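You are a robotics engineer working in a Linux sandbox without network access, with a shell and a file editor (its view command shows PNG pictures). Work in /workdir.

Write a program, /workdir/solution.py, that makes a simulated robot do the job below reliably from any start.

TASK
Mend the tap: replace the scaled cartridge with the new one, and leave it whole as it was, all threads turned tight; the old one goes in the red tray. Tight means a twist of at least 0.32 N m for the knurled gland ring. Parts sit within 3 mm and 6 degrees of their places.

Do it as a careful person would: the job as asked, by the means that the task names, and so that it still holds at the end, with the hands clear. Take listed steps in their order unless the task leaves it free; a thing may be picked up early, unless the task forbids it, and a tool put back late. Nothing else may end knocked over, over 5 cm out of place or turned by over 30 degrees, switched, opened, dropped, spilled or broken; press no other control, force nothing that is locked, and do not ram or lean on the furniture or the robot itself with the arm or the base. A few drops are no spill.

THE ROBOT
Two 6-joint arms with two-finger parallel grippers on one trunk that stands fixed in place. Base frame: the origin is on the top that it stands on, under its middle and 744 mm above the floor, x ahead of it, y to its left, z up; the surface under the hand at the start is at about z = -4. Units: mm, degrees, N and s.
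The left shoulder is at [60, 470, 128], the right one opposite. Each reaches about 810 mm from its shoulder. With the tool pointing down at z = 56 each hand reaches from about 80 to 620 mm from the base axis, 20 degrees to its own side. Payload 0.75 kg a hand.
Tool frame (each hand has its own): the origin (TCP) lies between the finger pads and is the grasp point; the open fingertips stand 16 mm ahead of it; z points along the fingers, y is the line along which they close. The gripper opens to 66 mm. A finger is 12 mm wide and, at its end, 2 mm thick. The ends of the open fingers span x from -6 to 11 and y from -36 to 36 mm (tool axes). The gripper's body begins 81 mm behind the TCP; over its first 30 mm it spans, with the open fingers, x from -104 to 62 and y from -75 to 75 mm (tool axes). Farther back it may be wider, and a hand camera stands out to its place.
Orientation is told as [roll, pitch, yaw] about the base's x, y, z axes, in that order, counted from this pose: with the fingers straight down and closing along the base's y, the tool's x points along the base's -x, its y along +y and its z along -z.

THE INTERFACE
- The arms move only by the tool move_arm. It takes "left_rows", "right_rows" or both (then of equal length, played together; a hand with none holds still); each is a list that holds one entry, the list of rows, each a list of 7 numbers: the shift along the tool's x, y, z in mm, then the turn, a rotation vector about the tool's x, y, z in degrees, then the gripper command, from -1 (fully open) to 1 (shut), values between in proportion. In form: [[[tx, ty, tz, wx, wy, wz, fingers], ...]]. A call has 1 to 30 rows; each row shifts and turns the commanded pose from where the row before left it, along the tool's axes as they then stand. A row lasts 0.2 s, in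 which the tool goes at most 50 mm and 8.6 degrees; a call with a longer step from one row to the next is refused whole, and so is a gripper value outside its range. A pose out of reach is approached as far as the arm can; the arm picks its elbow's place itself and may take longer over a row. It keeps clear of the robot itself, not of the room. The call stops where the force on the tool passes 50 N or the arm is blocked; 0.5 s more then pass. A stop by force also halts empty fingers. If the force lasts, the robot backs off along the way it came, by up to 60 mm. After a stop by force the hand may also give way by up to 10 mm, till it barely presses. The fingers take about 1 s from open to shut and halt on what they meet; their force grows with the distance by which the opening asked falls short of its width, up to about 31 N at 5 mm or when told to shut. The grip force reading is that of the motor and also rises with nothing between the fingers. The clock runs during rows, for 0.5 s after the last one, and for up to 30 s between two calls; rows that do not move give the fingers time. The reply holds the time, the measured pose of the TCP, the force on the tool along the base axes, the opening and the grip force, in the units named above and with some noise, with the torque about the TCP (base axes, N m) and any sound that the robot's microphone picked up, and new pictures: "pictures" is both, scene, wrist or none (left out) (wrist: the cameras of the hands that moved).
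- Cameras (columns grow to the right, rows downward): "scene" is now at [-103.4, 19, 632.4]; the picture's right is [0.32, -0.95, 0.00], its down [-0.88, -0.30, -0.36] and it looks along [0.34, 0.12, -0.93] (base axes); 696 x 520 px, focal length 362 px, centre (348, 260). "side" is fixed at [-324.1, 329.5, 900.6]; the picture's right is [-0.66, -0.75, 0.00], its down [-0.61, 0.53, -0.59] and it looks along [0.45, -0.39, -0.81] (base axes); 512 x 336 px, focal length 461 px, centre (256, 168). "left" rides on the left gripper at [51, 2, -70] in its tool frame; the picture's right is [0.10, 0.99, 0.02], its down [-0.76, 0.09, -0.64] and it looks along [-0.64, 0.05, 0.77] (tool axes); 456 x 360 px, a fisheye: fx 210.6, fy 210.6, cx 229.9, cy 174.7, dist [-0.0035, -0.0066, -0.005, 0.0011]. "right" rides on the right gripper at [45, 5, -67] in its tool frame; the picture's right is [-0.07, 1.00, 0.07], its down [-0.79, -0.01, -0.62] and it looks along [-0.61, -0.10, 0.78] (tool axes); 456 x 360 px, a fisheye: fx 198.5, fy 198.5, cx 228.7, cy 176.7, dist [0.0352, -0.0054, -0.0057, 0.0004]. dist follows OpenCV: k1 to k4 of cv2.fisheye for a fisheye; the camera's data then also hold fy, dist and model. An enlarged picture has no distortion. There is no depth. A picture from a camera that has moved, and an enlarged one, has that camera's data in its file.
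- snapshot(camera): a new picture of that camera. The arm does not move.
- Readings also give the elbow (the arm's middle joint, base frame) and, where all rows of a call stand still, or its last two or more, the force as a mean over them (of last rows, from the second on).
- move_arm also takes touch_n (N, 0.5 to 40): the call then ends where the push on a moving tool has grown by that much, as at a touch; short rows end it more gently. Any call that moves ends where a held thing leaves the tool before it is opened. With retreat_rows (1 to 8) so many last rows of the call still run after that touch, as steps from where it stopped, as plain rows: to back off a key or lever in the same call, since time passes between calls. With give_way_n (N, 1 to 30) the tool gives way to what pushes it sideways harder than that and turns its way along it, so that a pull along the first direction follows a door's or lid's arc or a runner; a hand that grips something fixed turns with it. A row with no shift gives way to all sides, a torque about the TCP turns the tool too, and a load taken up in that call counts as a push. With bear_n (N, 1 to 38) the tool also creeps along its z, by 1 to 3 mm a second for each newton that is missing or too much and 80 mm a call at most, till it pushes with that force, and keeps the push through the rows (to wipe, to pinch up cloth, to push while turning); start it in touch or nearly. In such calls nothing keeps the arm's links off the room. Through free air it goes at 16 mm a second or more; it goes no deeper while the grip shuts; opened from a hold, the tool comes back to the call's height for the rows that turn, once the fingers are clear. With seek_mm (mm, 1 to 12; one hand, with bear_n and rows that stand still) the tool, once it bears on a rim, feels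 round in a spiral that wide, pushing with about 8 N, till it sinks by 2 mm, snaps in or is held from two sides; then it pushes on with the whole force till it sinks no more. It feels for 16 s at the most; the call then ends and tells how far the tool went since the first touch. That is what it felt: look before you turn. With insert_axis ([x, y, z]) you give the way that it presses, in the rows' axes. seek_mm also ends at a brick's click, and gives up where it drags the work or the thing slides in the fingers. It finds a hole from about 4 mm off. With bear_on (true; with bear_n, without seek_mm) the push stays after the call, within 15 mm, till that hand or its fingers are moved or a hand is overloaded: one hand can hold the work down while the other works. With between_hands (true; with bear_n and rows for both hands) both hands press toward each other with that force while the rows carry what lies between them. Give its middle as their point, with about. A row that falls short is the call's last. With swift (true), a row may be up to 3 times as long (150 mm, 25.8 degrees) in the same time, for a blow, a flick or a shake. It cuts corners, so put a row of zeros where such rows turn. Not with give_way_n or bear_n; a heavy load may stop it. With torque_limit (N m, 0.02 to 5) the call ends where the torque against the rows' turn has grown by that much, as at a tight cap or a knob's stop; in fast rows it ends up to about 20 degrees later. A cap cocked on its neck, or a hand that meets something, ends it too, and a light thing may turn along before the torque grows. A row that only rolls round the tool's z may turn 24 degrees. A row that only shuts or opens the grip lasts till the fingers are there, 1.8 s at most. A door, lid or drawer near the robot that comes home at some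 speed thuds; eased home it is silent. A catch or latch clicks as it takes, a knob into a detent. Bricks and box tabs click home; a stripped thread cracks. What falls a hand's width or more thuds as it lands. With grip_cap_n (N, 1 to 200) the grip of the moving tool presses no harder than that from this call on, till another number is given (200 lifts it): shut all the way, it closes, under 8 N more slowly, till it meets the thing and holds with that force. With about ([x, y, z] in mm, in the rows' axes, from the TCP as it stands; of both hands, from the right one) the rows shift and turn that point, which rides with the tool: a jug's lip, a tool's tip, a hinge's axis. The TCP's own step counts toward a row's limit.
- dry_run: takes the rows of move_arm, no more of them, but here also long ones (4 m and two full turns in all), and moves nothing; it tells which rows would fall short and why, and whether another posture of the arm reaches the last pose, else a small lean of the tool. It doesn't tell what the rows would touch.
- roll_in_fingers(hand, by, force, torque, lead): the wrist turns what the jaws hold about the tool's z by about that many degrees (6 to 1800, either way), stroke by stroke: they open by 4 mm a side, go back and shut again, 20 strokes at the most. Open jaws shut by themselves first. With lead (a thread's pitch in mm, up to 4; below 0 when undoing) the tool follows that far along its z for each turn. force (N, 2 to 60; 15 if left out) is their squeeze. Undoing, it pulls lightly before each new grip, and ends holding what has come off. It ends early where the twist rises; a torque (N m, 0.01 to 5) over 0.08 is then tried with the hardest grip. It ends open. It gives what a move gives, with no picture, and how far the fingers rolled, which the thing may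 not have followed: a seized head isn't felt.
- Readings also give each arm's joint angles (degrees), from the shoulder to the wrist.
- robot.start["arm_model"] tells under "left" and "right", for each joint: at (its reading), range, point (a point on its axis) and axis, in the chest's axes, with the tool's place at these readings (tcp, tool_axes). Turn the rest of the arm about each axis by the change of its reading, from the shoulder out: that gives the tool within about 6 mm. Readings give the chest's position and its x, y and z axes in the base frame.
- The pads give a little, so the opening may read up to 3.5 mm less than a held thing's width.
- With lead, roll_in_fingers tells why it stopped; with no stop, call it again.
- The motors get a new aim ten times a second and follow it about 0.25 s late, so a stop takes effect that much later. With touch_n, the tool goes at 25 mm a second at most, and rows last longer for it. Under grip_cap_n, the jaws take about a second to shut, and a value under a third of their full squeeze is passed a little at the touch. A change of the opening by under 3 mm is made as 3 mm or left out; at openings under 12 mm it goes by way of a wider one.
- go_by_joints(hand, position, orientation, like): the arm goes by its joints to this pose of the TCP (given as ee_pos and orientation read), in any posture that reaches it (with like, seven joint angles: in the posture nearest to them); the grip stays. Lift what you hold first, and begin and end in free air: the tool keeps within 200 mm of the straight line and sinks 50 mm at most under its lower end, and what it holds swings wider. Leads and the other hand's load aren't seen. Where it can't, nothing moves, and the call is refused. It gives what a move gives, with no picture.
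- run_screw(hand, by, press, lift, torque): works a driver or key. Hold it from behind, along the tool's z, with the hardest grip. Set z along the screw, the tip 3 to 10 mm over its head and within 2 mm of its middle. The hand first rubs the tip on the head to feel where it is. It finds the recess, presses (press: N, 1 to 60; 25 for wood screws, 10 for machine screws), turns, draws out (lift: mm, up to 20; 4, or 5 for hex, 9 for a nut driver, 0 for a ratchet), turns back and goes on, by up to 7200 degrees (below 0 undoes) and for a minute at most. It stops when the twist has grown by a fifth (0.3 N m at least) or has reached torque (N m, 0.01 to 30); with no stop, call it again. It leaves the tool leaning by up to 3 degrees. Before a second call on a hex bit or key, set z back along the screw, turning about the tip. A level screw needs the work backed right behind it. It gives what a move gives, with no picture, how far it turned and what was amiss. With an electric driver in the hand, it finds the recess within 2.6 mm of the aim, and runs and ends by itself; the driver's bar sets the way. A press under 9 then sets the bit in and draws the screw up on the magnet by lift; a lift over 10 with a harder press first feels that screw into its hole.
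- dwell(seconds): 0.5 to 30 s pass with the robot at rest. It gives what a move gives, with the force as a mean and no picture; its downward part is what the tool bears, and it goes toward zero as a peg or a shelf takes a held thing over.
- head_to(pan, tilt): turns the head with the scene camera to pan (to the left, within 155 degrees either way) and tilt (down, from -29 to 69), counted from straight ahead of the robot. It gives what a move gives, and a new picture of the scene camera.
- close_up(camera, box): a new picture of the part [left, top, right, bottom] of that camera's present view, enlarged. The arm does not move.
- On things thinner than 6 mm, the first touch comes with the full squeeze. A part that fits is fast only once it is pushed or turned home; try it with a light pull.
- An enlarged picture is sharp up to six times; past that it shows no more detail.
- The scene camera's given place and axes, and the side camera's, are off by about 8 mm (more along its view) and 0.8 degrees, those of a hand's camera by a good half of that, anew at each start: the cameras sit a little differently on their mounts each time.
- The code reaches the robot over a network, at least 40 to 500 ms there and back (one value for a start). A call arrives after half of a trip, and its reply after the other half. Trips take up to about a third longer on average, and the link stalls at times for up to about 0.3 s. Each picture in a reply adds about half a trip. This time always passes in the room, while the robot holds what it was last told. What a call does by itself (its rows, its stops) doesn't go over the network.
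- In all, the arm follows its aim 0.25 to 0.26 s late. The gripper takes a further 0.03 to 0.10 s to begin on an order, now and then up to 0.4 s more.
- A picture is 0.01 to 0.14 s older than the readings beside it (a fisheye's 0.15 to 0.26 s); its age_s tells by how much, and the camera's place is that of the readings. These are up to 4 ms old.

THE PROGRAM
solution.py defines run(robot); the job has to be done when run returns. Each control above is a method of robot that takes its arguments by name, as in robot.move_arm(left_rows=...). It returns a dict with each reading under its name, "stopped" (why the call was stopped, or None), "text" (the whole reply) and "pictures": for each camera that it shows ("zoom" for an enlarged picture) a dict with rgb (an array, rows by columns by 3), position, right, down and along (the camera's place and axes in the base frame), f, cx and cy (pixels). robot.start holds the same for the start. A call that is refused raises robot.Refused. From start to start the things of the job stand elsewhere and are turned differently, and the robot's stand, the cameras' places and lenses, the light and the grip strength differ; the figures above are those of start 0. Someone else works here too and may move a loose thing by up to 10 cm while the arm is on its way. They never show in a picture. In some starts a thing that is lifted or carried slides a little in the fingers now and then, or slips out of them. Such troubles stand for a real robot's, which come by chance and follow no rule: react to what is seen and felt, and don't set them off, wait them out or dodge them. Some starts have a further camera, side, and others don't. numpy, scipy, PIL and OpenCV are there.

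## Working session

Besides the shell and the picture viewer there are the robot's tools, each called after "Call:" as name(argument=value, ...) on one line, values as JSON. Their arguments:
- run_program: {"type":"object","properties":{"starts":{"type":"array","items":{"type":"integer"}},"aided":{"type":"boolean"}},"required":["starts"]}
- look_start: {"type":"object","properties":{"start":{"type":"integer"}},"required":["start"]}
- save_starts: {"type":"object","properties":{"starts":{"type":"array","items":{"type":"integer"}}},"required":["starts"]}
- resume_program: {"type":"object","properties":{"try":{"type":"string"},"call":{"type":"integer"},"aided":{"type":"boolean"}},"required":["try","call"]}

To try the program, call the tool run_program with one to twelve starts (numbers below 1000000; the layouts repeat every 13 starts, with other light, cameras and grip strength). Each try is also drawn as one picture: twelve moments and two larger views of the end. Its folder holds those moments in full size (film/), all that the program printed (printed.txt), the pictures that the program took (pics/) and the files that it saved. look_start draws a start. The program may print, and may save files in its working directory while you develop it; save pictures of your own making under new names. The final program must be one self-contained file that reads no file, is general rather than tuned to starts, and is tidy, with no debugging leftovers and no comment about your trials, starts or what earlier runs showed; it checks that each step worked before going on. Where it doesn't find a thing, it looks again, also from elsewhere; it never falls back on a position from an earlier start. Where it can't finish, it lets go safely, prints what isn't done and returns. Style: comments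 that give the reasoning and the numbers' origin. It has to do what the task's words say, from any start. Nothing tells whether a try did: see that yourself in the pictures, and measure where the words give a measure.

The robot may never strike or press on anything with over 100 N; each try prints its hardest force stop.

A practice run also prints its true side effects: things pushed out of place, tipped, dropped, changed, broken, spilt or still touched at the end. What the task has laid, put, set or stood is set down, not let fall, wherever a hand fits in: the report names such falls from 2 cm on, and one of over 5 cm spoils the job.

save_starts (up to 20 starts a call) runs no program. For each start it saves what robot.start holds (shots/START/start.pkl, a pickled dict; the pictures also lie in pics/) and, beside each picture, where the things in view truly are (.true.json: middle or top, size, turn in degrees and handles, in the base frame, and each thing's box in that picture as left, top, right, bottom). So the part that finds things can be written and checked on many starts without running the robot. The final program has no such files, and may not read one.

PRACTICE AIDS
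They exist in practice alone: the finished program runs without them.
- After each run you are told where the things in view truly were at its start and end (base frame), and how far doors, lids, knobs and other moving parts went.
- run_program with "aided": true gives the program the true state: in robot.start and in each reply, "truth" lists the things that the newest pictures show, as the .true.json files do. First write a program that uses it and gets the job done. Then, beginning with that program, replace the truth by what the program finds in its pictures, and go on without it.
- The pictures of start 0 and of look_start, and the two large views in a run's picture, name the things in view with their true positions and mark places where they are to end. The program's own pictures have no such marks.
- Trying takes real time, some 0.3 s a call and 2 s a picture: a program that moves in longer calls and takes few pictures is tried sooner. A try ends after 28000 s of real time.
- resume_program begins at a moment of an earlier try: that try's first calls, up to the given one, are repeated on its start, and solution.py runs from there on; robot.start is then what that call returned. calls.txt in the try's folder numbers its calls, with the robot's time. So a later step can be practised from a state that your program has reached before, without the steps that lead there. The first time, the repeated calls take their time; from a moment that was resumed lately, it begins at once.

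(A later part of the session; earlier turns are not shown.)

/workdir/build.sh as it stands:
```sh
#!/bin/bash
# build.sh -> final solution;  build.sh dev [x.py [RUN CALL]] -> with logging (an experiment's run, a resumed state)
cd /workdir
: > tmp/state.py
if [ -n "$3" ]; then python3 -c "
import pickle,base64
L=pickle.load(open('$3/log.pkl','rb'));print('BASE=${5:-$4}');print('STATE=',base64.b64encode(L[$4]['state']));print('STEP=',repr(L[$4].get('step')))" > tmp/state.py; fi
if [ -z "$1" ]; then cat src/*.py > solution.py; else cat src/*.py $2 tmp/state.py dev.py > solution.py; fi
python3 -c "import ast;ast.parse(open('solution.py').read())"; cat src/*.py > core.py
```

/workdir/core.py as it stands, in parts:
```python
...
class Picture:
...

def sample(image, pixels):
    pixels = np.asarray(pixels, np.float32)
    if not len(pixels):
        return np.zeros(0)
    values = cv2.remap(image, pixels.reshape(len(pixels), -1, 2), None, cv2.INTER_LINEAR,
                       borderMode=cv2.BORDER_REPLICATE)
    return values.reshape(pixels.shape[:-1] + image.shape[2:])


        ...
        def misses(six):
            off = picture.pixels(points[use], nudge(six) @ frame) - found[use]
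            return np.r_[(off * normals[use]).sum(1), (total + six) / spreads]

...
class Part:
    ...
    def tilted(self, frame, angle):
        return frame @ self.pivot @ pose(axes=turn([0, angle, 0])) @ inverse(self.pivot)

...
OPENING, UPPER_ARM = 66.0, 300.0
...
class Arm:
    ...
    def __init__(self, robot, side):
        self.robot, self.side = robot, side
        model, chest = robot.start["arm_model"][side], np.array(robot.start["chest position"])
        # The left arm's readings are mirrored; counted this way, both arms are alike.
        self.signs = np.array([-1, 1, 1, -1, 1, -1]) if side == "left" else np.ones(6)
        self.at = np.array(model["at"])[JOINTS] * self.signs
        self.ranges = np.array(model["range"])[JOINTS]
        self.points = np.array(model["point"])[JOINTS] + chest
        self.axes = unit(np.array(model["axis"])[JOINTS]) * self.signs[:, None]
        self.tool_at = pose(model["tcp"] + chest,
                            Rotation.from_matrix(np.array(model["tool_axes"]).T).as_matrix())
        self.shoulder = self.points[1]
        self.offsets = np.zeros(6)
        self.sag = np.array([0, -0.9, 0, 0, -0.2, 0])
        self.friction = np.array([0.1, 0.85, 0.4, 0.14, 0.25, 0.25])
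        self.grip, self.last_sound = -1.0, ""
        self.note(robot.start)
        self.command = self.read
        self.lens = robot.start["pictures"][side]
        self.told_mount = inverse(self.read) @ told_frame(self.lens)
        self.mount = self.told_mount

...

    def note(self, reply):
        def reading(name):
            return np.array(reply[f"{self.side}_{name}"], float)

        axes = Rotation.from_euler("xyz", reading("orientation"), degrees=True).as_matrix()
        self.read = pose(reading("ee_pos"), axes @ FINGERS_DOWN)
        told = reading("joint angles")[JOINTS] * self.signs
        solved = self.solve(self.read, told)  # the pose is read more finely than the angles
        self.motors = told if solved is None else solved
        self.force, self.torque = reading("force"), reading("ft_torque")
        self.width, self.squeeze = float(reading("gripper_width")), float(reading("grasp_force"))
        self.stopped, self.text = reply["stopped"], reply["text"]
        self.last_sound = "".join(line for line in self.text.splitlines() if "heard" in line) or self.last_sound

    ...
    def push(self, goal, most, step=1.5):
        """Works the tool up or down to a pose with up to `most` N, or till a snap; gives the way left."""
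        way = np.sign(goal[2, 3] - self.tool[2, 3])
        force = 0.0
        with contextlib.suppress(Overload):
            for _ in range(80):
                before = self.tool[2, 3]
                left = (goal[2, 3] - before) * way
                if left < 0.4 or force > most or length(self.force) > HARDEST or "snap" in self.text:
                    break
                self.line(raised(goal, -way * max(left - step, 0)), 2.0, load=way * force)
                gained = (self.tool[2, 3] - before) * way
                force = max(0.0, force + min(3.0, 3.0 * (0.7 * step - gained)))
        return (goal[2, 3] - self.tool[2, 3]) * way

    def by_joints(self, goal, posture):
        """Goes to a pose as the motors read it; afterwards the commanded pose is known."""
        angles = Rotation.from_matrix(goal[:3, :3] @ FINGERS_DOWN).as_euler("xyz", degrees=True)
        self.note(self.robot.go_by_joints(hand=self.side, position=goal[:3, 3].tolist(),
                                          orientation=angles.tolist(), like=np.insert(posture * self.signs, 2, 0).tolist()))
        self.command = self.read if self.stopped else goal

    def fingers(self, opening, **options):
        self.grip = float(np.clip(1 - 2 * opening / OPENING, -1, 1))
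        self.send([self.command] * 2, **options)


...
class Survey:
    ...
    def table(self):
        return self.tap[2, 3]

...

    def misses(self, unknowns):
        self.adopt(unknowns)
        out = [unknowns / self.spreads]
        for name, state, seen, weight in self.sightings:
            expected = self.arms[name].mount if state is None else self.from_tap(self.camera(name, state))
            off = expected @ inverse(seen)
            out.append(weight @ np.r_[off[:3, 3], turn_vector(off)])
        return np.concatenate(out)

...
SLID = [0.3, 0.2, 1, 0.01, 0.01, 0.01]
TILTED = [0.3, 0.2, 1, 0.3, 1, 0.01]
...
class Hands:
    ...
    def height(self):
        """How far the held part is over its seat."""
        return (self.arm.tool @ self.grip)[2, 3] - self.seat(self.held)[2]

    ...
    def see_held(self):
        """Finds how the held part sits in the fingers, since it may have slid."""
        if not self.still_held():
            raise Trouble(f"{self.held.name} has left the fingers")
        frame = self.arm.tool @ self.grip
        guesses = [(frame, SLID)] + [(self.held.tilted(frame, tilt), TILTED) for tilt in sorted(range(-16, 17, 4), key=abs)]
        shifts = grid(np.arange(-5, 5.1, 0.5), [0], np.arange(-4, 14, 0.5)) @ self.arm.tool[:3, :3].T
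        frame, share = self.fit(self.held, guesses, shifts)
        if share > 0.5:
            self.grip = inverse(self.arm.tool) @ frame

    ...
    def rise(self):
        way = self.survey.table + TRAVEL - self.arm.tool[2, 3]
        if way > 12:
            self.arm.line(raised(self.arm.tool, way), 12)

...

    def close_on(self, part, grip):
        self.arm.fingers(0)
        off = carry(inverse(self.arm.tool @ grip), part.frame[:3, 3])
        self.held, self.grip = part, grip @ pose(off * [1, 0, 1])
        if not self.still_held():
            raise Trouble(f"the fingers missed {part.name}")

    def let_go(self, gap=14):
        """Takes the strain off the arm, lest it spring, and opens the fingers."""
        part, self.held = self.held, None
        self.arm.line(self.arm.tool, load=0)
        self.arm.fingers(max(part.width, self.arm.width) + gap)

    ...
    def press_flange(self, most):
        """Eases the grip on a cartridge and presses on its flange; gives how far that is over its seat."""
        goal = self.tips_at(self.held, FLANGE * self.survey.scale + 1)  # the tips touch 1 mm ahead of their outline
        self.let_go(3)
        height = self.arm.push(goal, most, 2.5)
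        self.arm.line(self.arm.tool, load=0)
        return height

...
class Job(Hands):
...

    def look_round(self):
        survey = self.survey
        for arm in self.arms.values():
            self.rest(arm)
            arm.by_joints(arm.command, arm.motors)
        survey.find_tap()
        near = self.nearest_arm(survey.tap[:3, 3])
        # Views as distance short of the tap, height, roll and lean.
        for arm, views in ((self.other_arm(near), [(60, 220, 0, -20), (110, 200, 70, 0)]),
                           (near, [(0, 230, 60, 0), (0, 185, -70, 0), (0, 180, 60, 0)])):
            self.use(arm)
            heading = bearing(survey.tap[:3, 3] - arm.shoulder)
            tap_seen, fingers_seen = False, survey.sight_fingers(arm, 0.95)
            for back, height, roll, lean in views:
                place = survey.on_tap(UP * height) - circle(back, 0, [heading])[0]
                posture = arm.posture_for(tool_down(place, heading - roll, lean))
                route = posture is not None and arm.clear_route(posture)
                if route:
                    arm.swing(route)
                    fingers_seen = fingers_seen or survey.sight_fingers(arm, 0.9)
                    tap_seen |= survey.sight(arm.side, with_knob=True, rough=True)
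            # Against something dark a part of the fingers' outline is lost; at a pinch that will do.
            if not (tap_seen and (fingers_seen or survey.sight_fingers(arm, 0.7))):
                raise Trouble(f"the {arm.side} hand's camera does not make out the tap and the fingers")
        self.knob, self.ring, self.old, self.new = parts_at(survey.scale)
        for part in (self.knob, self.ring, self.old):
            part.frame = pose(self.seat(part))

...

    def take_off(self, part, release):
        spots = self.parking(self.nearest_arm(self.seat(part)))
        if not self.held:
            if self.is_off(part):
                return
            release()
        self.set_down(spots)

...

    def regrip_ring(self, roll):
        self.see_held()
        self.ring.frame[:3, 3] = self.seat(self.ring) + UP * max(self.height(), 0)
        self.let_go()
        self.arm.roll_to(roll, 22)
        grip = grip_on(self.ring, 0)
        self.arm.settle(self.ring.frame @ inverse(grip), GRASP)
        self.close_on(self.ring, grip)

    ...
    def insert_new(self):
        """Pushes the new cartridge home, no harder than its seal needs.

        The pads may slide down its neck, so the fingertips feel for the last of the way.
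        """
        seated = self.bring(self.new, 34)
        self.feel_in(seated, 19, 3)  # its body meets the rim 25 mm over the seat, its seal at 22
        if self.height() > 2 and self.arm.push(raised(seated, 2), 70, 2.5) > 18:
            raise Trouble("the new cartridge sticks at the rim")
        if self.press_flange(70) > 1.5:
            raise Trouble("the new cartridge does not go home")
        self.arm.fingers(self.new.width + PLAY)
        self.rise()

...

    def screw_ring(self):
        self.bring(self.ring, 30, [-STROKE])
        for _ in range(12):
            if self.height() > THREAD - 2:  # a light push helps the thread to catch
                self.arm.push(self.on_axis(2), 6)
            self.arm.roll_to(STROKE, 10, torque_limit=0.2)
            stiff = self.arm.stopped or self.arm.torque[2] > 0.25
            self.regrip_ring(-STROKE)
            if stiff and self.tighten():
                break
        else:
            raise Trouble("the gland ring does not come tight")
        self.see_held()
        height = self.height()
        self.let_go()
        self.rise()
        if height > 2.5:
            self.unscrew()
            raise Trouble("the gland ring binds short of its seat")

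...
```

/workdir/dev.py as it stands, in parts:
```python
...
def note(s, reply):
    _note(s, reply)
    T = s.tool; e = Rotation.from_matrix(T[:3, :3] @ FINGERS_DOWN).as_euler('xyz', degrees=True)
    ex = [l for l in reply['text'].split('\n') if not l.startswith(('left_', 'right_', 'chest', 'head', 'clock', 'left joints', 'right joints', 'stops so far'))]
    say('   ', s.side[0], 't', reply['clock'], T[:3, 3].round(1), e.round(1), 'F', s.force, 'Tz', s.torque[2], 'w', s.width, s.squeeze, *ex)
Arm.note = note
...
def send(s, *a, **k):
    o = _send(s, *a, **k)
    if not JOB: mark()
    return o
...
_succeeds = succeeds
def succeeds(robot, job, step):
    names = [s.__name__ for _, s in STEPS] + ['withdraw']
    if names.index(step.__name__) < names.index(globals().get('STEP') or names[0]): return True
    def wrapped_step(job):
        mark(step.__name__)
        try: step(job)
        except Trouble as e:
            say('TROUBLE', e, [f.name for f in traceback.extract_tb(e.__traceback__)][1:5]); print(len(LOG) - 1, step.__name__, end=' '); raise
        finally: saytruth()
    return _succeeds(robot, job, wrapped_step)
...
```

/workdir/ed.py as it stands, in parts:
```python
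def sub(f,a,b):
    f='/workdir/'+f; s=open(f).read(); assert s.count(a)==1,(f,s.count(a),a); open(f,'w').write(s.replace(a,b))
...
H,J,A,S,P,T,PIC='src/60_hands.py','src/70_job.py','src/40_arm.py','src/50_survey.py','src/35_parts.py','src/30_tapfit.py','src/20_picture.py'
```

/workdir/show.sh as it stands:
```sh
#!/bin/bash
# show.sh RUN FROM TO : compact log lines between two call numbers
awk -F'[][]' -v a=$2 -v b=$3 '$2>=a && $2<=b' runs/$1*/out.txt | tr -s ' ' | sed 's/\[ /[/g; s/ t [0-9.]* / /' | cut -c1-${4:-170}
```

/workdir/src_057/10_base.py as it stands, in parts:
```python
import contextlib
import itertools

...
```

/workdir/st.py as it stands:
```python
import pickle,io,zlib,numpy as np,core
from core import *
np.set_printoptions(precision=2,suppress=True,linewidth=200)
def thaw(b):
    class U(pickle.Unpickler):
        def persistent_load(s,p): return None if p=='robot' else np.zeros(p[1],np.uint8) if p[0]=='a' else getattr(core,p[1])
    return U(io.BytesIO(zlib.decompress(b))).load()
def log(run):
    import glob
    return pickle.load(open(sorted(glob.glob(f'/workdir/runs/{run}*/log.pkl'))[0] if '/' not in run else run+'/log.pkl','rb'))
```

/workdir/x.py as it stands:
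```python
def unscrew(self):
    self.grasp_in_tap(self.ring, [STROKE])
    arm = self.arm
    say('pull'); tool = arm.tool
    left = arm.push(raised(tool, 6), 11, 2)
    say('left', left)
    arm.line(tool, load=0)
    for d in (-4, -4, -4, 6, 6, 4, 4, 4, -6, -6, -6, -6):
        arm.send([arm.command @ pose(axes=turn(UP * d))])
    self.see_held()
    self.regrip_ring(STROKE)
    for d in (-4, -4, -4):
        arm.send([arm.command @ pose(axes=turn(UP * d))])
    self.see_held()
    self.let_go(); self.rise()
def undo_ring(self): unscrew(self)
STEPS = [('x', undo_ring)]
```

```bash
cd /workdir && cat > yaws.py <<'E'
import glob,re,sys
from st import *
for d in sorted(glob.glob('runs/'+sys.argv[1]+'*')):
    L=log(d)
    ip=[i for i,e in enumerate(L) if e.get('step')=='push_knob']
    if not ip: continue
    ip=ip[0]; out=[]
    for i in range(ip-24,len(L)):
        e=L[i]; t=[t for t in e['r'].get('truth') or [] if 'ring' in t['name']]
        if t and e['r'].get('pictures'):
            s='Y%g'%t[0]['yaw']
            if not out or out[-1]!=s: out.append(s)
        elif e['n']=='move_arm' and i<ip:
            side='left' if 'left_rows' in e['k'] else 'right'
            z=e['r'][side+'_ft_torque'][2]
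            if e['r']['stopped']: out=['STOP']
            if abs(z)>0.15: out.append('%.2f'%z)
    print(d[5:],' '.join(out))
E
python3 yaws.py '05[357]'; python3 - <<'E'
from st import *
L=log('057_start216'); print(L[419]['r']['truth']); print(L[408]['r']['text'][:400])
E
```

```text
053_start178 STOP -0.40 Y-104 -0.39 0.34 0.46 0.58 Y-104 -0.28 Y-104
053_start189 STOP Y-33 0.17 0.38 0.62 Y-41
053_start190 STOP -0.33 Y-19 -0.22 0.39 0.26 0.51 0.40 0.63 Y-20 -0.31 Y-20
053_start192 STOP -0.59 Y86 -0.47 0.66 Y85 -0.52 Y86
053_start193 STOP Y17 0.75 Y17
053_start194 STOP -0.20 Y-90 0.54 0.46 0.35 0.26 0.27 0.44 0.64 Y-90 -0.27 Y-90
053_start195 STOP Y-75 0.34 0.65 Y-79
053_start196 STOP Y26 0.16 0.41 0.51 0.41 0.40 0.18 0.53 0.64 Y17 -0.17 Y16
053_start197 STOP Y64 0.75 Y64
053_start198 STOP -0.17 Y106 -0.17 0.32 0.57 Y104
053_start199 STOP -0.72 Y-123 -0.61 0.61 Y-123 -0.58 Y-122
055_start200 STOP Y-140 0.16 0.44 1.08 Y-149
055_start201 STOP Y115 0.28 0.62 Y106 -0.19 Y106
055_start202 STOP -0.25 Y-61 0.36 0.62 Y-65
055_start203 STOP -0.35 Y4 -0.24 0.44 0.26 0.40 0.46 0.52 0.49 0.73 Y4 -0.17 Y4
055_start205 STOP -0.23 Y86 -0.31 0.27 0.50 0.66 Y80 -0.25 Y79
055_start206 STOP Y16 0.31 0.96 Y12
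055_start207 STOP -0.19 Y-89 -0.22 0.71 Y-90 -0.18 Y-89
055_start208 STOP -0.32 Y-78 0.40 0.31 0.46 0.56 Y-80 -0.38 Y-80
055_start209 STOP Y8 0.27 0.51 0.63 Y1
055_start210 STOP -0.60 Y78 -0.49 0.59 Y79 -0.61 Y79
057_start211 STOP -0.17 Y-146 0.32 0.29 0.58 Y-147 -0.16 Y-147
057_start212 STOP Y-112 0.17 0.86 Y-119
057_start213 STOP -0.45 Y-146 -0.35 0.49 0.61 Y-149 -0.50 Y-149
057_start214 STOP -0.88 Y98 -0.62 0.80 Y98 -0.70 Y98
057_start215 STOP -0.62 Y-50 -0.43 0.70 Y-50 -0.30 Y-50
057_start216 STOP -0.36 Y-7 -0.16 0.38 0.33 0.44 0.55 Y-9 -0.33 Y-9
057_start217 STOP -0.18 Y-97 0.37 0.96 Y-98
057_start218 STOP -0.21 Y86 0.29 0.50 0.58 Y80
057_start219 STOP Y12 0.37 0.47 0.46 0.55 Y11 -0.22 Y11
057_start220 STOP -0.56 Y-94 -0.46 0.65 Y-94 -0.50 Y-94
057_start222 STOP -0.78 Y16 -0.62 0.71 Y17 -0.54 Y17
057_start230 STOP Y-79 0.24 0.63 Y-87
[{'name': 'new cartridge', 'centre': [119.0, -126.0, 91.0], 'size': [30.0, 30.0, 61.0], 'yaw': -96.0, 'tilt': 0, 'foot_top_z': [60.0, 122.0]}, {'name': 'knurled gland ring', 'centre': [119.0, -126.0, 88.0], 'size': [45.0, 45.0, 16.0], 'yaw': -9.0, 'tilt': 0, 'foot_top_z': [80.0, 96.0]}, {'name': 'blue tap knob', 'centre': [58.0, -253.0, 5.0], 'size': [39.0, 39.0, 24.0], 'yaw': -49.0, 'tilt': 0, 'foot_top_z': [-7.0, 17.0]}, {'name': 'scaled cartridge', 'centre': [78.0, 201.0, 28.0], 'size': [30.0, 30.0, 61.0], 'yaw': 60.0, 'tilt': 0, 'foot_top_z': [-3.0, 59.0]}, {'name': 'red tray', 'top': [80.0, 201.0, -3.0], 'size': [143.0, 98.0], 'yaw': -50.0}, {'name': 'leaflet', 'centre': [379.0, -126.0, 123.0], 'size': [412.0, 189.0, 260.0], 'yaw': -105.0, 'tilt': 0, 'foot_top_z': [-7.0, 253.0]}, {'name': 'red tray', 'centre': [80.0, 201.0, 9.0], 'size': [158.0, 111.0, 32.0], 'yaw': -50.0, 'tilt': 0, 'foot_top_z': [-7.0, 25.0]}]
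clock: 699.9
left_ee_pos: [281.3, 395.8, 340.1]
left_orientation: [4.6, -4.1, -23.7]
left_force: [-0.3, -0.1, 0.7]
left_ft_torque: [0.01, -0.06, 0.0]
left_gripper_width: 32.2
left_grasp_force: 0.0
left_joint angles: [22.4, -22.6, 0.0, 90.9, -4.7, 107.5, -2.8]
left_elbow: [4.0, 493.1, 428.1]
right_ee_pos: [125.9, -126.7, 96.2]
right_orientation: [0.0, -2.9, -27.8]
right_force: [-1.0, 1.8, 0.5]
righ
```

```bash
cd /workdir && python3 - <<'E'
from ed import *
sub(J,'''        height = self.height()
        self.let_go()
        self.rise()
        if height > 2.5:''','''        height, self.held = self.height(), None
        self.arm.fingers(OPENING)  # with the twist still on: easing the wrist first could turn the ring back
        self.rise()
        if height > 2.5:''')
sub(A,'''        self.width, self.squeeze = float(reading("gripper_width")), float(reading("grasp_force"))''','''        self.width = float(reading("gripper_width"))''')
sub('dev.py',"s.width, s.squeeze,","s.width, reply[s.side + '_grasp_force'],")
sub(A,'''    def fingers(self, opening, **options):''','''    def fingers(self, opening):''')
sub(A,'''        self.send([self.command] * 2, **options)''','''        self.send([self.command] * 2)''')
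sub(A,'''        self.note(self.robot.go_by_joints(hand=self.side, position=goal[:3, 3].tolist(),
                                          orientation=angles.tolist(), like=np.insert(posture * self.signs, 2, 0).tolist()))''','''        readings = np.insert(posture * self.signs, 2, 0)
        self.note(self.robot.go_by_joints(hand=self.side, position=goal[:3, 3].tolist(),
                                          orientation=angles.tolist(), like=readings.tolist()))''')
sub(H,'''        frame = self.arm.tool @ self.grip
        guesses = [(frame, SLID)] + [(self.held.tilted(frame, tilt), TILTED) for tilt in sorted(range(-16, 17, 4), key=abs)]''','''        frame, tilts = self.arm.tool @ self.grip, sorted(range(-16, 17, 4), key=abs)
        guesses = [(frame, SLID)] + [(self.held.tilted(frame, tilt), TILTED) for tilt in tilts]''')
sub('src/10_base.py','import contextlib\n','''"""Mends the tap by changing its cartridge.

As the leaflet shows, the knob is pulled off, the gland ring is unscrewed and
the old cartridge is drawn out; it goes into the red tray. Then the new one is
pushed home, the ring is screwed tight and the knob is snapped back on.

The parts fit to about a millimetre, while the arms' readings are off by ten.
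So the tap's block first serves as a gauge for the arms and the cameras. After
that each part is found by fitting its outline to close-ups, be it on the table
or in the fingers, and the last millimetres are done by feel. Every step checks
its result and otherwise begins anew with a look at where the parts now are.
"""

import contextlib
''')
# docstrings
sub(PIC,'''def sample(image, pixels):
''','''def sample(image, pixels):
    """The image's values at an array of pixels, which need not be whole."""
''')
sub(A,'''    def note(self, reply):
''','''    def note(self, reply):
        """Takes in this arm's readings from a reply."""
''')
sub(S,'''    def misses(self, unknowns):
''','''    def misses(self, unknowns):
        """How far the unknowns are from zero and the sightings from what they predict, in standard deviations."""
''')
sub(H,'''    def close_on(self, part, grip):
''','''    def close_on(self, part, grip):
        """Shuts the fingers on a part, allowing for how far the hand has come to rest off its aim."""
''')
sub(J,'''    def look_round(self):
''','''    def look_round(self):
        """Finds the tap, and gauges each arm by views of it from postures that differ as much as room allows."""
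''')
sub(J,'''    def take_off(self, part, release):
''','''    def take_off(self, part, release):
        """Frees a part from the tap by calling `release`, and parks it on the table."""
''')
sub(J,'''    def regrip_ring(self, roll):
''','''    def regrip_ring(self, roll):
        """Lets go, winds the wrist back to `roll` and takes the ring at the height that it has reached."""
''')
sub(J,'''    def screw_ring(self):
''','''    def screw_ring(self):
        """Runs the ring down in strokes till it turns stiffly (it runs free at under 0.2 N m), then tightens it."""
''')
sub(J,'''def succeeds(robot, job, step):
''','''def succeeds(robot, job, step):
    """Does a step, beginning it anew after any trouble; whether it worked in the end."""
''')
sub(J,'''        if height > 2.5:
''','''        if height > 2.5:  # the task allows 3 mm
''')
sub(J,'''        if self.press_flange(70) > 1.5:
''','''        if self.press_flange(70) > 1.5:  # half of what the task allows
''')
sub(A,'''        self.sag = np.array(''','''        # First values of the lags in degrees, as measured in free air: with gravity, and against the motion.
        self.sag = np.array(''')
sub(A,'''        """Works the tool up or down to a pose with up to `most` N, or till a snap; gives the way left."""
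''','''        """Works the tool up or down to a pose, or till a snap; gives the way left.

        The force asked of the soft joints grows while the tool does not advance,
        up to `most` N. Friction takes a part of that, and the reading caps it.
        """
''')
E
./build.sh; awk 'length>120{print FILENAME":"FNR": "length}' src/*.py; ./build.sh dev
```

```text
(no output)
```

Call:
run_program(starts=[221,223,224,225,226,227,228,229,231,232,233,243], aided=true)

```text
start 221: the program ran to its end; ended at 756 s after 487 calls; force stops 0; side effects: none; picture: runs/058_start221/film.png
truly, at the start (base frame, mm): new cartridge middle [110.0, -191.0, 28.0], turned -107.0 degrees; knurled gland ring middle [111.0, -55.0, 96.0], turned -99.0 degrees; blue tap knob middle [111.0, -55.0, 129.0], turned -99.0 degrees; red tray top [151.0, 264.0, 0.0], turned -98.0 degrees; leaflet middle [316.0, -243.0, 121.0], turned -82.0 degrees; red tray middle [151.0, 264.0, 11.0], turned -98.0 degrees
truly, at the end (base frame, mm): new cartridge middle [111.0, -55.0, 99.0], turned -43.0 degrees; knurled gland ring middle [111.0, -55.0, 96.0], turned -81.0 degrees; blue tap knob middle [111.0, -55.0, 129.0], turned -101.0 degrees; scaled cartridge middle [149.0, 263.0, 32.0], turned 78.0 degrees; red tray top [151.0, 264.0, 0.0], turned -98.0 degrees; leaflet middle [316.0, -243.0, 121.0], turned -82.0 degrees; red tray middle [151.0, 264.0, 11.0], turned -98.0 degrees
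The tap is mended.

start 223: the program ran to its end; ended at 756 s after 471 calls; force stops 0; side effects: none; picture: runs/058_start223/film.png
truly, at the start (base frame, mm): new cartridge middle [158.0, -313.0, 22.0], turned -94.0 degrees; knurled gland ring middle [137.0, -90.0, 88.0], turned 109.0 degrees; blue tap knob middle [137.0, -90.0, 119.0], turned -81.0 degrees; scaled cartridge middle [137.0, -90.0, 90.0], turned -81.0 degrees; red tray top [48.0, 228.0, -6.0], turned -111.0 degrees; leaflet middle [358.0, -244.0, 125.0], turned -69.0 degrees
truly, at the end (base frame, mm): new cartridge middle [137.0, -90.0, 90.0], turned -96.0 degrees; knurled gland ring middle [137.0, -90.0, 87.0], turned 123.0 degrees; blue tap knob middle [137.0, -90.0, 119.0], turned -82.0 degrees; scaled cartridge middle [47.0, 225.0, 26.0], turned -115.0 degrees; red tray top [48.0, 228.0, -6.0], turned -111.0 degrees; leaflet middle [358.0, -244.0, 125.0], turned -69.0 degrees; red tray middle [48.0, 228.0, 5.0], turned -111.0 degrees
The tap is mended.

start 224: the program ran to its end; ended at 743 s after 512 calls; force stops 0; side effects: none; picture: runs/058_start224/film.png
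truly, at the start (base frame, mm): new cartridge middle [49.0, -226.0, 31.0], turned -108.0 degrees; knurled gland ring middle [119.0, -40.0, 99.0], turned -63.0 degrees; blue tap knob middle [119.0, -40.0, 130.0], turned -97.0 degrees; red tray top [80.0, 187.0, 4.0], turned -81.0 degrees; leaflet middle [324.0, -73.0, 126.0], turned -104.0 degrees
truly, at the end (base frame, mm): new cartridge middle [119.0, -40.0, 100.0], turned -119.0 degrees; knurled gland ring middle [119.0, -40.0, 98.0], turned -87.0 degrees; blue tap knob middle [119.0, -40.0, 130.0], turned -97.0 degrees; scaled cartridge middle [79.0, 186.0, 35.0], turned -101.0 degrees; red tray top [80.0, 187.0, 4.0], turned -81.0 degrees; leaflet middle [324.0, -73.0, 126.0], turned -104.0 degrees; red tray middle [80.0, 187.0, 15.0], turned -81.0 degrees
356 screw_ring Trouble: the gland ring is not where it was
The tap is mended.

start 225: the program ran to its end; ended at 736 s after 478 calls; force stops 0; side effects: none; picture: runs/058_start225/film.png
truly, at the start (base frame, mm): new cartridge middle [5.0, -339.0, 23.0], turned -99.0 degrees; knurled gland ring middle [114.0, -108.0, 90.0], turned -91.0 degrees; blue tap knob middle [114.0, -108.0, 122.0], turned -91.0 degrees; red tray top [110.0, 204.0, -5.0], turned -86.0 degrees; leaflet middle [342.0, -169.0, 121.0], turned -84.0 degrees
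truly, at the end (base frame, mm): new cartridge middle [114.0, -109.0, 93.0], turned -129.0 degrees; knurled gland ring middle [114.0, -108.0, 90.0], turned -125.0 degrees; blue tap knob middle [114.0, -108.0, 122.0], turned -98.0 degrees; scaled cartridge middle [106.0, 201.0, 27.0], turned 57.0 degrees; red tray top [110.0, 204.0, -5.0], turned -86.0 degrees; leaflet middle [342.0, -169.0, 121.0], turned -84.0 degrees; red tray middle [110.0, 204.0, 6.0], turned -86.0 degrees
The tap is mended.

start 226: the program ran to its end; ended at 738 s after 477 calls; force stops 0; side effects: none; picture: runs/058_start226/film.png
truly, at the start (base frame, mm): new cartridge middle [36.0, -243.0, 24.0], turned -102.0 degrees; knurled gland ring middle [121.0, -21.0, 90.0], turned -5.0 degrees; blue tap knob middle [121.0, -21.0, 122.0], turned -99.0 degrees; red tray top [176.0, 265.0, -4.0], turned -109.0 degrees; leaflet middle [328.0, -225.0, 120.0], turned -85.0 degrees; red tray middle [176.0, 265.0, 7.0], turned -109.0 degrees
truly, at the end (base frame, mm): new cartridge middle [121.0, -21.0, 93.0], turned -115.0 degrees; knurled gland ring middle [121.0, -21.0, 90.0], turned -142.0 degrees; blue tap knob middle [121.0, -21.0, 122.0], turned -98.0 degrees; scaled cartridge middle [177.0, 265.0, 12.0], turned -19.0 degrees; red tray top [177.0, 267.0, -4.0], turned -108.0 degrees; leaflet middle [328.0, -225.0, 120.0], turned -85.0 degrees; red tray middle [177.0, 267.0, 7.0], turned -108.0 degrees
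225 bin_old Trouble: stopped in row 8 (left hand): the held thing left the tool; the commanded pose is now the measured one
The tap is mended.

start 227: the program ran to its end; ended at 711 s after 467 calls; force stops 0; side effects: none; picture: runs/058_start227/film.png
truly, at the start (base frame, mm): new cartridge middle [140.0, -357.0, 21.0], turned -61.0 degrees; knurled gland ring middle [116.0, -125.0, 87.0], turned -90.0 degrees; blue tap knob middle [116.0, -125.0, 118.0], turned -90.0 degrees; scaled cartridge middle [116.0, -125.0, 89.0], turned -90.0 degrees; red tray top [92.0, 191.0, -5.0], turned -84.0 degrees; leaflet middle [369.0, -219.0, 133.0], turned -107.0 degrees
truly, at the end (base frame, mm): new cartridge middle [116.0, -125.0, 89.0], turned -60.0 degrees; knurled gland ring middle [116.0, -125.0, 87.0], turned 98.0 degrees; blue tap knob middle [116.0, -125.0, 118.0], turned -89.0 degrees; scaled cartridge middle [93.0, 188.0, 26.0], turned 53.0 degrees; red tray top [92.0, 191.0, -5.0], turned -84.0 degrees; leaflet middle [369.0, -219.0, 133.0], turned -107.0 degrees; red tray middle [92.0, 191.0, 6.0], turned -84.0 degrees
The tap is mended.

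start 228: the program ran to its end; ended at 697 s after 477 calls; force stops 0; side effects: none; picture: runs/058_start228/film.png
truly, at the start (base frame, mm): new cartridge middle [145.0, -345.0, 28.0], turned -105.0 degrees; knurled gland ring middle [130.0, -104.0, 96.0], turned -88.0 degrees; blue tap knob middle [130.0, -104.0, 129.0], turned -88.0 degrees; red tray top [188.0, 110.0, -1.0], turned -100.0 degrees; leaflet middle [363.0, -194.0, 123.0], turned -70.0 degrees
truly, at the end (base frame, mm): new cartridge middle [131.0, -105.0, 99.0], turned -101.0 degrees; knurled gland ring middle [130.0, -104.0, 96.0], turned -51.0 degrees; blue tap knob middle [130.0, -104.0, 129.0], turned -89.0 degrees; scaled cartridge middle [186.0, 107.0, 32.0], turned 54.0 degrees; red tray top [188.0, 110.0, -1.0], turned -100.0 degrees; leaflet middle [363.0, -194.0, 123.0], turned -70.0 degrees; red tray middle [188.0, 110.0, 10.0], turned -100.0 degrees
The tap is mended.

start 229: the program ran to its end; ended at 940 s after 517 calls; force stops 0; side effects: none; picture: runs/058_start229/film.png
truly, at the start (base frame, mm): new cartridge middle [141.0, -292.0, 24.0], turned -99.0 degrees; knurled gland ring middle [119.0, -126.0, 89.0], turned 15.0 degrees; blue tap knob middle [119.0, -126.0, 119.0], turned -90.0 degrees; red tray top [80.0, 201.0, -3.0], turned -50.0 degrees; leaflet middle [379.0, -125.0, 123.0], turned -105.0 degrees
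truly, at the end (base frame, mm): new cartridge middle [118.0, -126.0, 91.0], turned -92.0 degrees; knurled gland ring middle [119.0, -126.0, 88.0], turned 111.0 degrees; blue tap knob middle [119.0, -126.0, 119.0], turned -65.0 degrees; scaled cartridge middle [78.0, 202.0, 28.0], turned 58.0 degrees; red tray top [80.0, 201.0, -3.0], turned -50.0 degrees; leaflet middle [379.0, -125.0, 123.0], turned -105.0 degrees; red tray middle [80.0, 201.0, 9.0], turned -50.0 degrees
451 push_knob Trouble: the knob is not where it was
The tap is mended.

start 231: the program ran to its end; ended at 787 s after 489 calls; force stops 0; side effects: none; picture: runs/058_start231/film.png
truly, at the start (base frame, mm): new cartridge middle [98.0, -253.0, 26.0], turned -66.0 degrees; knurled gland ring middle [139.0, -104.0, 92.0], turned -123.0 degrees; blue tap knob middle [139.0, -104.0, 122.0], turned -86.0 degrees; red tray top [125.0, 226.0, -1.0], turned -115.0 degrees; leaflet middle [437.0, -69.0, 131.0], turned -69.0 degrees
truly, at the end (base frame, mm): new cartridge middle [139.0, -104.0, 93.0], turned -69.0 degrees; knurled gland ring middle [139.0, -104.0, 91.0], turned 109.0 degrees; blue tap knob middle [139.0, -104.0, 122.0], turned -85.0 degrees; scaled cartridge middle [119.0, 222.0, 30.0], turned -109.0 degrees; red tray top [125.0, 225.0, -1.0], turned -115.0 degrees; red tray middle [125.0, 225.0, 11.0], turned -115.0 degrees; leaflet middle [437.0, -69.0, 131.0], turned -69.0 degrees
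336 screw_ring Trouble: the gland ring is not where it was
The tap is mended.

start 232: the program ran to its end; ended at 810 s after 554 calls; force stops 0; side effects: none; picture: runs/058_start232/film.png
truly, at the start (base frame, mm): new cartridge middle [177.0, -262.0, 30.0], turned -100.0 degrees; knurled gland ring middle [139.0, -121.0, 100.0], turned -27.0 degrees; blue tap knob middle [139.0, -121.0, 131.0], turned -88.0 degrees; red tray top [58.0, 172.0, 2.0], turned -86.0 degrees; leaflet middle [359.0, -267.0, 131.0], turned -89.0 degrees
truly, at the end (base frame, mm): new cartridge middle [139.0, -122.0, 101.0], turned 156.0 degrees; knurled gland ring middle [139.0, -121.0, 98.0], turned -122.0 degrees; blue tap knob middle [139.0, -121.0, 131.0], turned -86.0 degrees; scaled cartridge middle [52.0, 170.0, 34.0], turned 55.0 degrees; red tray top [58.0, 172.0, 2.0], turned -86.0 degrees; leaflet middle [359.0, -267.0, 131.0], turned -89.0 degrees
347 screw_ring Trouble: the gland ring is not where it was
The tap is mended.

start 233: the program ran to its end; ended at 798 s after 464 calls; force stops 0; side effects: none; picture: runs/058_start233/film.png
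truly, at the start (base frame, mm): new cartridge middle [127.0, -345.0, 32.0], turned -115.0 degrees; knurled gland ring middle [128.0, -122.0, 100.0], turned -2.0 degrees; blue tap knob middle [128.0, -122.0, 132.0], turned -93.0 degrees; red tray top [128.0, 156.0, 3.0], turned -61.0 degrees; leaflet middle [401.0, -256.0, 136.0], turned -109.0 degrees
truly, at the end (base frame, mm): new cartridge middle [128.0, -122.0, 102.0], turned -97.0 degrees; knurled gland ring middle [128.0, -122.0, 99.0], turned -96.0 degrees; blue tap knob middle [128.0, -122.0, 132.0], turned -94.0 degrees; scaled cartridge middle [124.0, 155.0, 36.0], turned 63.0 degrees; red tray top [128.0, 156.0, 3.0], turned -61.0 degrees; leaflet middle [401.0, -256.0, 136.0], turned -109.0 degrees; red tray middle [128.0, 156.0, 14.0], turned -61.0 degrees
The tap is mended.

start 243: the program ran to its end; ended at 713 s after 476 calls; force stops 0; side effects: none; picture: runs/058_start243/film.png
truly, at the start (base frame, mm): new cartridge middle [63.0, -52.0, 26.0], turned -111.0 degrees; knurled gland ring middle [93.0, 119.0, 92.0], turned -154.0 degrees; blue tap knob middle [93.0, 119.0, 122.0], turned -105.0 degrees; red tray top [248.0, 371.0, -1.0], turned -137.0 degrees; red tray middle [248.0, 371.0, 11.0], turned -137.0 degrees
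truly, at the end (base frame, mm): new cartridge middle [93.0, 119.0, 93.0], turned 153.0 degrees; knurled gland ring middle [93.0, 119.0, 90.0], turned -104.0 degrees; blue tap knob middle [93.0, 119.0, 122.0], turned -104.0 degrees; scaled cartridge middle [247.0, 369.0, 30.0], turned 80.0 degrees; red tray top [248.0, 371.0, -1.0], turned -137.0 degrees; red tray middle [248.0, 371.0, 11.0], turned -137.0 degrees; leaflet middle [283.0, -86.0, 122.0], turned -87.0 degrees
The tap is mended.
```

```bash
cd /workdir && python3 yaws.py 058; ./show.sh 058_start226 222 226 200; rm -rf src_058; cp -r src src_058; ./build.sh; grep -n -i "truth\|pickle\|open(\|debug\|trial\|start [0-9]" solution.py; wc -l solution.py
```

```text
058_start221 STOP -0.67 Y-81 -0.42 0.74 Y-81
058_start223 STOP -0.20 Y123 0.32 0.57 Y123
058_start224 STOP Y-80 0.18 0.38 0.50 0.44 0.52 0.58 Y-87
058_start225 STOP Y-117 0.25 0.45 0.63 Y-125
058_start226 STOP -0.57 Y-142 -0.47 0.71 Y-142
058_start227 STOP Y106 0.20 0.34 0.69 Y98
058_start228 STOP -0.46 Y-51 -0.29 0.70 Y-51
058_start229 STOP -0.32 Y112 -0.27 0.52 0.64 Y111
058_start231 STOP -0.46 Y109 -0.28 0.57 Y109
058_start232 STOP Y-120 0.35 0.96 Y-122
058_start233 STOP -0.53 Y-95 -0.39 0.57 Y-96
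058_start243 STOP Y-97 0.31 0.46 0.53 0.46 0.63 Y-104
[222] l [160.8 31.7 69.9] [0. 0.1 -177. ] F [-0.1 -4.2 6.3] Tz 0.02 w 18.0 33.5
[223] l [160.9 34.2 73.5] [-1. 0.1 -177. ] F [-0.6 3.1 -7.9] Tz 0.04 w 18.0 33.5
[224] SEE held scaled share 0.84 moved [0.49 0.07 -1.11] [0. -0.] centre [162.3 34.6 53.8] tilt 1.0 ([168.0, 35.0, 54.0], 1)
[225] l [160.8 33.1 155.9] [-1.6 -0.3 -176.9] F [1.9 -9.4 3.9] Tz 0.02 w 0.0 19.4 stopped in row 8 (left hand): the held thing left the tool; the commanded pose is now the measured one
[225] TROUBLE stopped in row 8 (left hand): the held thing left the tool; the commanded pose is now the measured one ['bin_old', 'fetch', 'pick_up', 'rise']
[225] TRUTH scaled:[164, 146, 8] y-11 t82 blue:[53, -142, 5] y-59 t0 knurled:[121, -209, 1] y-98 t0 new:[36, -243, 24] y-102 t0
[226] l [161.5 33.1 155.9] [-1.6 -0.1 -176.9] F [2.1 -7.5 -0.8] Tz 0.0 w 0.0 19.6
1615 solution.py
```

Call:
run_program(starts=[1300,1301,1302,1303,1304,1305,1306,1307,1308,1309,1310,1311])

```text
start 1300: the program ran to its end; ended at 858 s after 506 calls; force stops 0; side effects: none; picture: runs/059_start1300/film.png
truly, at the start (base frame, mm): new cartridge middle [110.0, -191.0, 28.0], turned -107.0 degrees; knurled gland ring middle [111.0, -55.0, 96.0], turned -99.0 degrees; blue tap knob middle [111.0, -55.0, 129.0], turned -99.0 degrees; red tray top [151.0, 264.0, 0.0], turned -98.0 degrees; leaflet middle [316.0, -243.0, 121.0], turned -82.0 degrees; red tray middle [151.0, 264.0, 11.0], turned -98.0 degrees
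truly, at the end (base frame, mm): new cartridge middle [111.0, -55.0, 99.0], turned -45.0 degrees; knurled gland ring middle [111.0, -55.0, 96.0], turned -86.0 degrees; blue tap knob middle [111.0, -55.0, 129.0], turned -89.0 degrees; scaled cartridge middle [149.0, 263.0, 32.0], turned -100.0 degrees; red tray top [151.0, 264.0, 0.0], turned -98.0 degrees; leaflet middle [316.0, -243.0, 121.0], turned -82.0 degrees; red tray middle [151.0, 264.0, 11.0], turned -98.0 degrees
The tap is mended.

start 1301: the program ran to its end; ended at 821 s after 748 calls; force stops 0; side effects: none; picture: runs/059_start1301/film.png
truly, at the start (base frame, mm): new cartridge middle [67.0, -342.0, 23.0], turned -125.0 degrees; knurled gland ring middle [107.0, -121.0, 89.0], turned -99.0 degrees; blue tap knob middle [107.0, -121.0, 121.0], turned -99.0 degrees; red tray top [142.0, 188.0, -4.0], turned -80.0 degrees; leaflet middle [336.0, -167.0, 132.0], turned -92.0 degrees
truly, at the end (base frame, mm): new cartridge middle [107.0, -121.0, 92.0], turned -127.0 degrees; knurled gland ring middle [107.0, -121.0, 89.0], turned 20.0 degrees; blue tap knob middle [107.0, -121.0, 121.0], turned -98.0 degrees; scaled cartridge middle [139.0, 187.0, 27.0], turned 52.0 degrees; red tray top [142.0, 188.0, -4.0], turned -80.0 degrees; leaflet middle [336.0, -167.0, 132.0], turned -92.0 degrees; red tray middle [142.0, 188.0, 7.0], turned -80.0 degrees
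The tap is mended.

start 1302: the program ran to its end; ended at 749 s after 488 calls; force stops 0; side effects: none; picture: runs/059_start1302/film.png
truly, at the start (base frame, mm): new cartridge middle [158.0, -313.0, 22.0], turned -94.0 degrees; knurled gland ring middle [137.0, -90.0, 88.0], turned 109.0 degrees; blue tap knob middle [137.0, -90.0, 119.0], turned -81.0 degrees; red tray top [48.0, 228.0, -6.0], turned -111.0 degrees; leaflet middle [358.0, -244.0, 125.0], turned -69.0 degrees
truly, at the end (base frame, mm): new cartridge middle [137.0, -90.0, 90.0], turned -95.0 degrees; knurled gland ring middle [137.0, -90.0, 87.0], turned 84.0 degrees; blue tap knob middle [137.0, -90.0, 119.0], turned -81.0 degrees; scaled cartridge middle [43.0, 228.0, 26.0], turned 97.0 degrees; red tray top [48.0, 228.0, -6.0], turned -111.0 degrees; leaflet middle [358.0, -244.0, 125.0], turned -69.0 degrees; red tray middle [48.0, 228.0, 5.0], turned -111.0 degrees
The tap is mended.

start 1303: the program ran to its end; ended at 795 s after 480 calls; force stops 0; side effects: none; picture: runs/059_start1303/film.png
truly, at the start (base frame, mm): new cartridge middle [49.0, -226.0, 31.0], turned -108.0 degrees; knurled gland ring middle [119.0, -40.0, 99.0], turned -63.0 degrees; blue tap knob middle [119.0, -40.0, 130.0], turned -97.0 degrees; red tray top [80.0, 187.0, 4.0], turned -81.0 degrees; leaflet middle [324.0, -73.0, 126.0], turned -104.0 degrees
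truly, at the end (base frame, mm): new cartridge middle [119.0, -40.0, 100.0], turned -119.0 degrees; knurled gland ring middle [119.0, -40.0, 98.0], turned -145.0 degrees; blue tap knob middle [119.0, -40.0, 130.0], turned -98.0 degrees; scaled cartridge middle [77.0, 190.0, 35.0], turned 88.0 degrees; red tray top [80.0, 187.0, 4.0], turned -81.0 degrees; leaflet middle [324.0, -73.0, 126.0], turned -104.0 degrees; red tray middle [80.0, 187.0, 15.0], turned -81.0 degrees
The tap is mended.

start 1304: the program ran to its end; ended at 893 s after 466 calls; force stops 0; side effects: none; picture: runs/059_start1304/film.png
truly, at the start (base frame, mm): new cartridge middle [5.0, -339.0, 23.0], turned -99.0 degrees; knurled gland ring middle [114.0, -108.0, 90.0], turned -91.0 degrees; blue tap knob middle [114.0, -108.0, 122.0], turned -91.0 degrees; red tray top [110.0, 204.0, -5.0], turned -86.0 degrees; leaflet middle [342.0, -169.0, 121.0], turned -84.0 degrees
truly, at the end (base frame, mm): new cartridge middle [114.0, -109.0, 93.0], turned -130.0 degrees; knurled gland ring middle [114.0, -108.0, 90.0], turned -124.0 degrees; blue tap knob middle [114.0, -108.0, 122.0], turned -92.0 degrees; scaled cartridge middle [108.0, 201.0, 27.0], turned 66.0 degrees; red tray top [111.0, 204.0, -5.0], turned -86.0 degrees; leaflet middle [342.0, -169.0, 121.0], turned -84.0 degrees; red tray middle [111.0, 204.0, 6.0], turned -86.0 degrees
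The tap is mended.

start 1305: the program ran to its end; ended at 758 s after 469 calls; force stops 0; side effects: none; picture: runs/059_start1305/film.png
truly, at the start (base frame, mm): new cartridge middle [36.0, -243.0, 24.0], turned -102.0 degrees; knurled gland ring middle [121.0, -21.0, 90.0], turned -5.0 degrees; blue tap knob middle [121.0, -21.0, 122.0], turned -99.0 degrees; red tray top [176.0, 265.0, -4.0], turned -109.0 degrees; leaflet middle [328.0, -225.0, 120.0], turned -85.0 degrees; red tray middle [176.0, 265.0, 7.0], turned -109.0 degrees
truly, at the end (base frame, mm): new cartridge middle [122.0, -21.0, 93.0], turned -116.0 degrees; knurled gland ring middle [121.0, -21.0, 90.0], turned -152.0 degrees; blue tap knob middle [121.0, -21.0, 122.0], turned -98.0 degrees; scaled cartridge middle [173.0, 262.0, 28.0], turned 72.0 degrees; red tray top [177.0, 264.0, -4.0], turned -109.0 degrees; leaflet middle [328.0, -225.0, 120.0], turned -85.0 degrees; red tray middle [177.0, 264.0, 7.0], turned -109.0 degrees
The tap is mended.

start 1306: the program ran to its end; ended at 784 s after 653 calls; force stops 0; side effects: none; picture: runs/059_start1306/film.png
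truly, at the start (base frame, mm): new cartridge middle [140.0, -357.0, 21.0], turned -61.0 degrees; knurled gland ring middle [116.0, -125.0, 87.0], turned -90.0 degrees; blue tap knob middle [116.0, -125.0, 118.0], turned -90.0 degrees; red tray top [92.0, 191.0, -5.0], turned -84.0 degrees; leaflet middle [369.0, -219.0, 133.0], turned -107.0 degrees
truly, at the end (base frame, mm): new cartridge middle [116.0, -126.0, 89.0], turned -44.0 degrees; knurled gland ring middle [116.0, -125.0, 87.0], turned 106.0 degrees; blue tap knob middle [116.0, -125.0, 118.0], turned -80.0 degrees; scaled cartridge middle [90.0, 190.0, 26.0], turned 59.0 degrees; red tray top [92.0, 191.0, -5.0], turned -84.0 degrees; leaflet middle [369.0, -219.0, 133.0], turned -107.0 degrees; red tray middle [92.0, 191.0, 6.0], turned -84.0 degrees
The tap is mended.

start 1307: the program ran to its end; ended at 810 s after 501 calls; force stops 0; side effects: none; picture: runs/059_start1307/film.png
truly, at the start (base frame, mm): new cartridge middle [145.0, -345.0, 28.0], turned -105.0 degrees; knurled gland ring middle [130.0, -104.0, 96.0], turned -88.0 degrees; blue tap knob middle [130.0, -104.0, 129.0], turned -88.0 degrees; scaled cartridge middle [130.0, -104.0, 99.0], turned -88.0 degrees; red tray top [188.0, 110.0, -1.0], turned -100.0 degrees; leaflet middle [363.0, -194.0, 123.0], turned -70.0 degrees
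truly, at the end (base frame, mm): new cartridge middle [130.0, -105.0, 99.0], turned -102.0 degrees; knurled gland ring middle [130.0, -104.0, 96.0], turned -42.0 degrees; blue tap knob middle [130.0, -104.0, 129.0], turned -87.0 degrees; scaled cartridge middle [185.0, 108.0, 32.0], turned 56.0 degrees; red tray top [188.0, 110.0, -1.0], turned -100.0 degrees; leaflet middle [363.0, -194.0, 123.0], turned -70.0 degrees; red tray middle [188.0, 110.0, 10.0], turned -100.0 degrees
The tap is mended.

start 1308: the program ran to its end; ended at 693 s after 469 calls; force stops 0; side effects: none; picture: runs/059_start1308/film.png
truly, at the start (base frame, mm): new cartridge middle [141.0, -292.0, 24.0], turned -99.0 degrees; knurled gland ring middle [119.0, -126.0, 89.0], turned 15.0 degrees; blue tap knob middle [119.0, -126.0, 119.0], turned -90.0 degrees; red tray top [80.0, 201.0, -3.0], turned -50.0 degrees; leaflet middle [379.0, -126.0, 123.0], turned -105.0 degrees
truly, at the end (base frame, mm): new cartridge middle [118.0, -126.0, 91.0], turned -96.0 degrees; knurled gland ring middle [119.0, -126.0, 88.0], turned -3.0 degrees; blue tap knob middle [119.0, -126.0, 119.0], turned -81.0 degrees; scaled cartridge middle [80.0, 199.0, 28.0], turned 50.0 degrees; red tray top [80.0, 199.0, -3.0], turned -50.0 degrees; leaflet middle [379.0, -126.0, 123.0], turned -105.0 degrees; red tray middle [80.0, 199.0, 9.0], turned -50.0 degrees
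The tap is mended.

start 1309: the program ran to its end; ended at 877 s after 499 calls; force stops 0; side effects: none; picture: runs/059_start1309/film.png
truly, at the start (base frame, mm): new cartridge middle [63.0, -52.0, 26.0], turned -111.0 degrees; knurled gland ring middle [93.0, 119.0, 92.0], turned -154.0 degrees; blue tap knob middle [93.0, 119.0, 122.0], turned -105.0 degrees; red tray top [248.0, 371.0, -1.0], turned -137.0 degrees; red tray middle [248.0, 371.0, 11.0], turned -137.0 degrees
truly, at the end (base frame, mm): new cartridge middle [93.0, 119.0, 93.0], turned -15.0 degrees; knurled gland ring middle [93.0, 119.0, 90.0], turned -88.0 degrees; blue tap knob middle [93.0, 119.0, 122.0], turned -105.0 degrees; scaled cartridge middle [246.0, 370.0, 30.0], turned 80.0 degrees; red tray top [248.0, 371.0, -1.0], turned -137.0 degrees; red tray middle [248.0, 371.0, 11.0], turned -137.0 degrees; leaflet middle [283.0, -86.0, 122.0], turned -87.0 degrees
The tap is mended.

start 1310: the program ran to its end; ended at 727 s after 473 calls; force stops 0; side effects: none; picture: runs/059_start1310/film.png
truly, at the start (base frame, mm): new cartridge middle [98.0, -253.0, 26.0], turned -66.0 degrees; knurled gland ring middle [139.0, -104.0, 92.0], turned -123.0 degrees; blue tap knob middle [139.0, -104.0, 122.0], turned -86.0 degrees; red tray top [125.0, 226.0, -1.0], turned -115.0 degrees; leaflet middle [437.0, -69.0, 131.0], turned -69.0 degrees; red tray middle [125.0, 226.0, 11.0], turned -115.0 degrees
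truly, at the end (base frame, mm): new cartridge middle [139.0, -104.0, 93.0], turned -68.0 degrees; knurled gland ring middle [139.0, -104.0, 91.0], turned 84.0 degrees; blue tap knob middle [139.0, -104.0, 122.0], turned -85.0 degrees; scaled cartridge middle [122.0, 221.0, 30.0], turned 82.0 degrees; red tray top [125.0, 226.0, -1.0], turned -115.0 degrees; red tray middle [125.0, 226.0, 11.0], turned -115.0 degrees; leaflet middle [437.0, -69.0, 131.0], turned -69.0 degrees
The tap is mended.

start 1311: the program ran to its end; ended at 685 s after 469 calls; force stops 0; side effects: none; picture: runs/059_start1311/film.png
truly, at the start (base frame, mm): new cartridge middle [177.0, -262.0, 30.0], turned -100.0 degrees; knurled gland ring middle [139.0, -121.0, 100.0], turned -27.0 degrees; blue tap knob middle [139.0, -121.0, 131.0], turned -88.0 degrees; red tray top [58.0, 172.0, 2.0], turned -86.0 degrees; leaflet middle [359.0, -267.0, 131.0], turned -89.0 degrees
truly, at the end (base frame, mm): new cartridge middle [139.0, -122.0, 101.0], turned 67.0 degrees; knurled gland ring middle [139.0, -121.0, 98.0], turned 11.0 degrees; blue tap knob middle [139.0, -121.0, 131.0], turned -97.0 degrees; scaled cartridge middle [50.0, 169.0, 34.0], turned 57.0 degrees; red tray top [58.0, 172.0, 2.0], turned -86.0 degrees; leaflet middle [359.0, -267.0, 131.0], turned -89.0 degrees
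The tap is mended.
```

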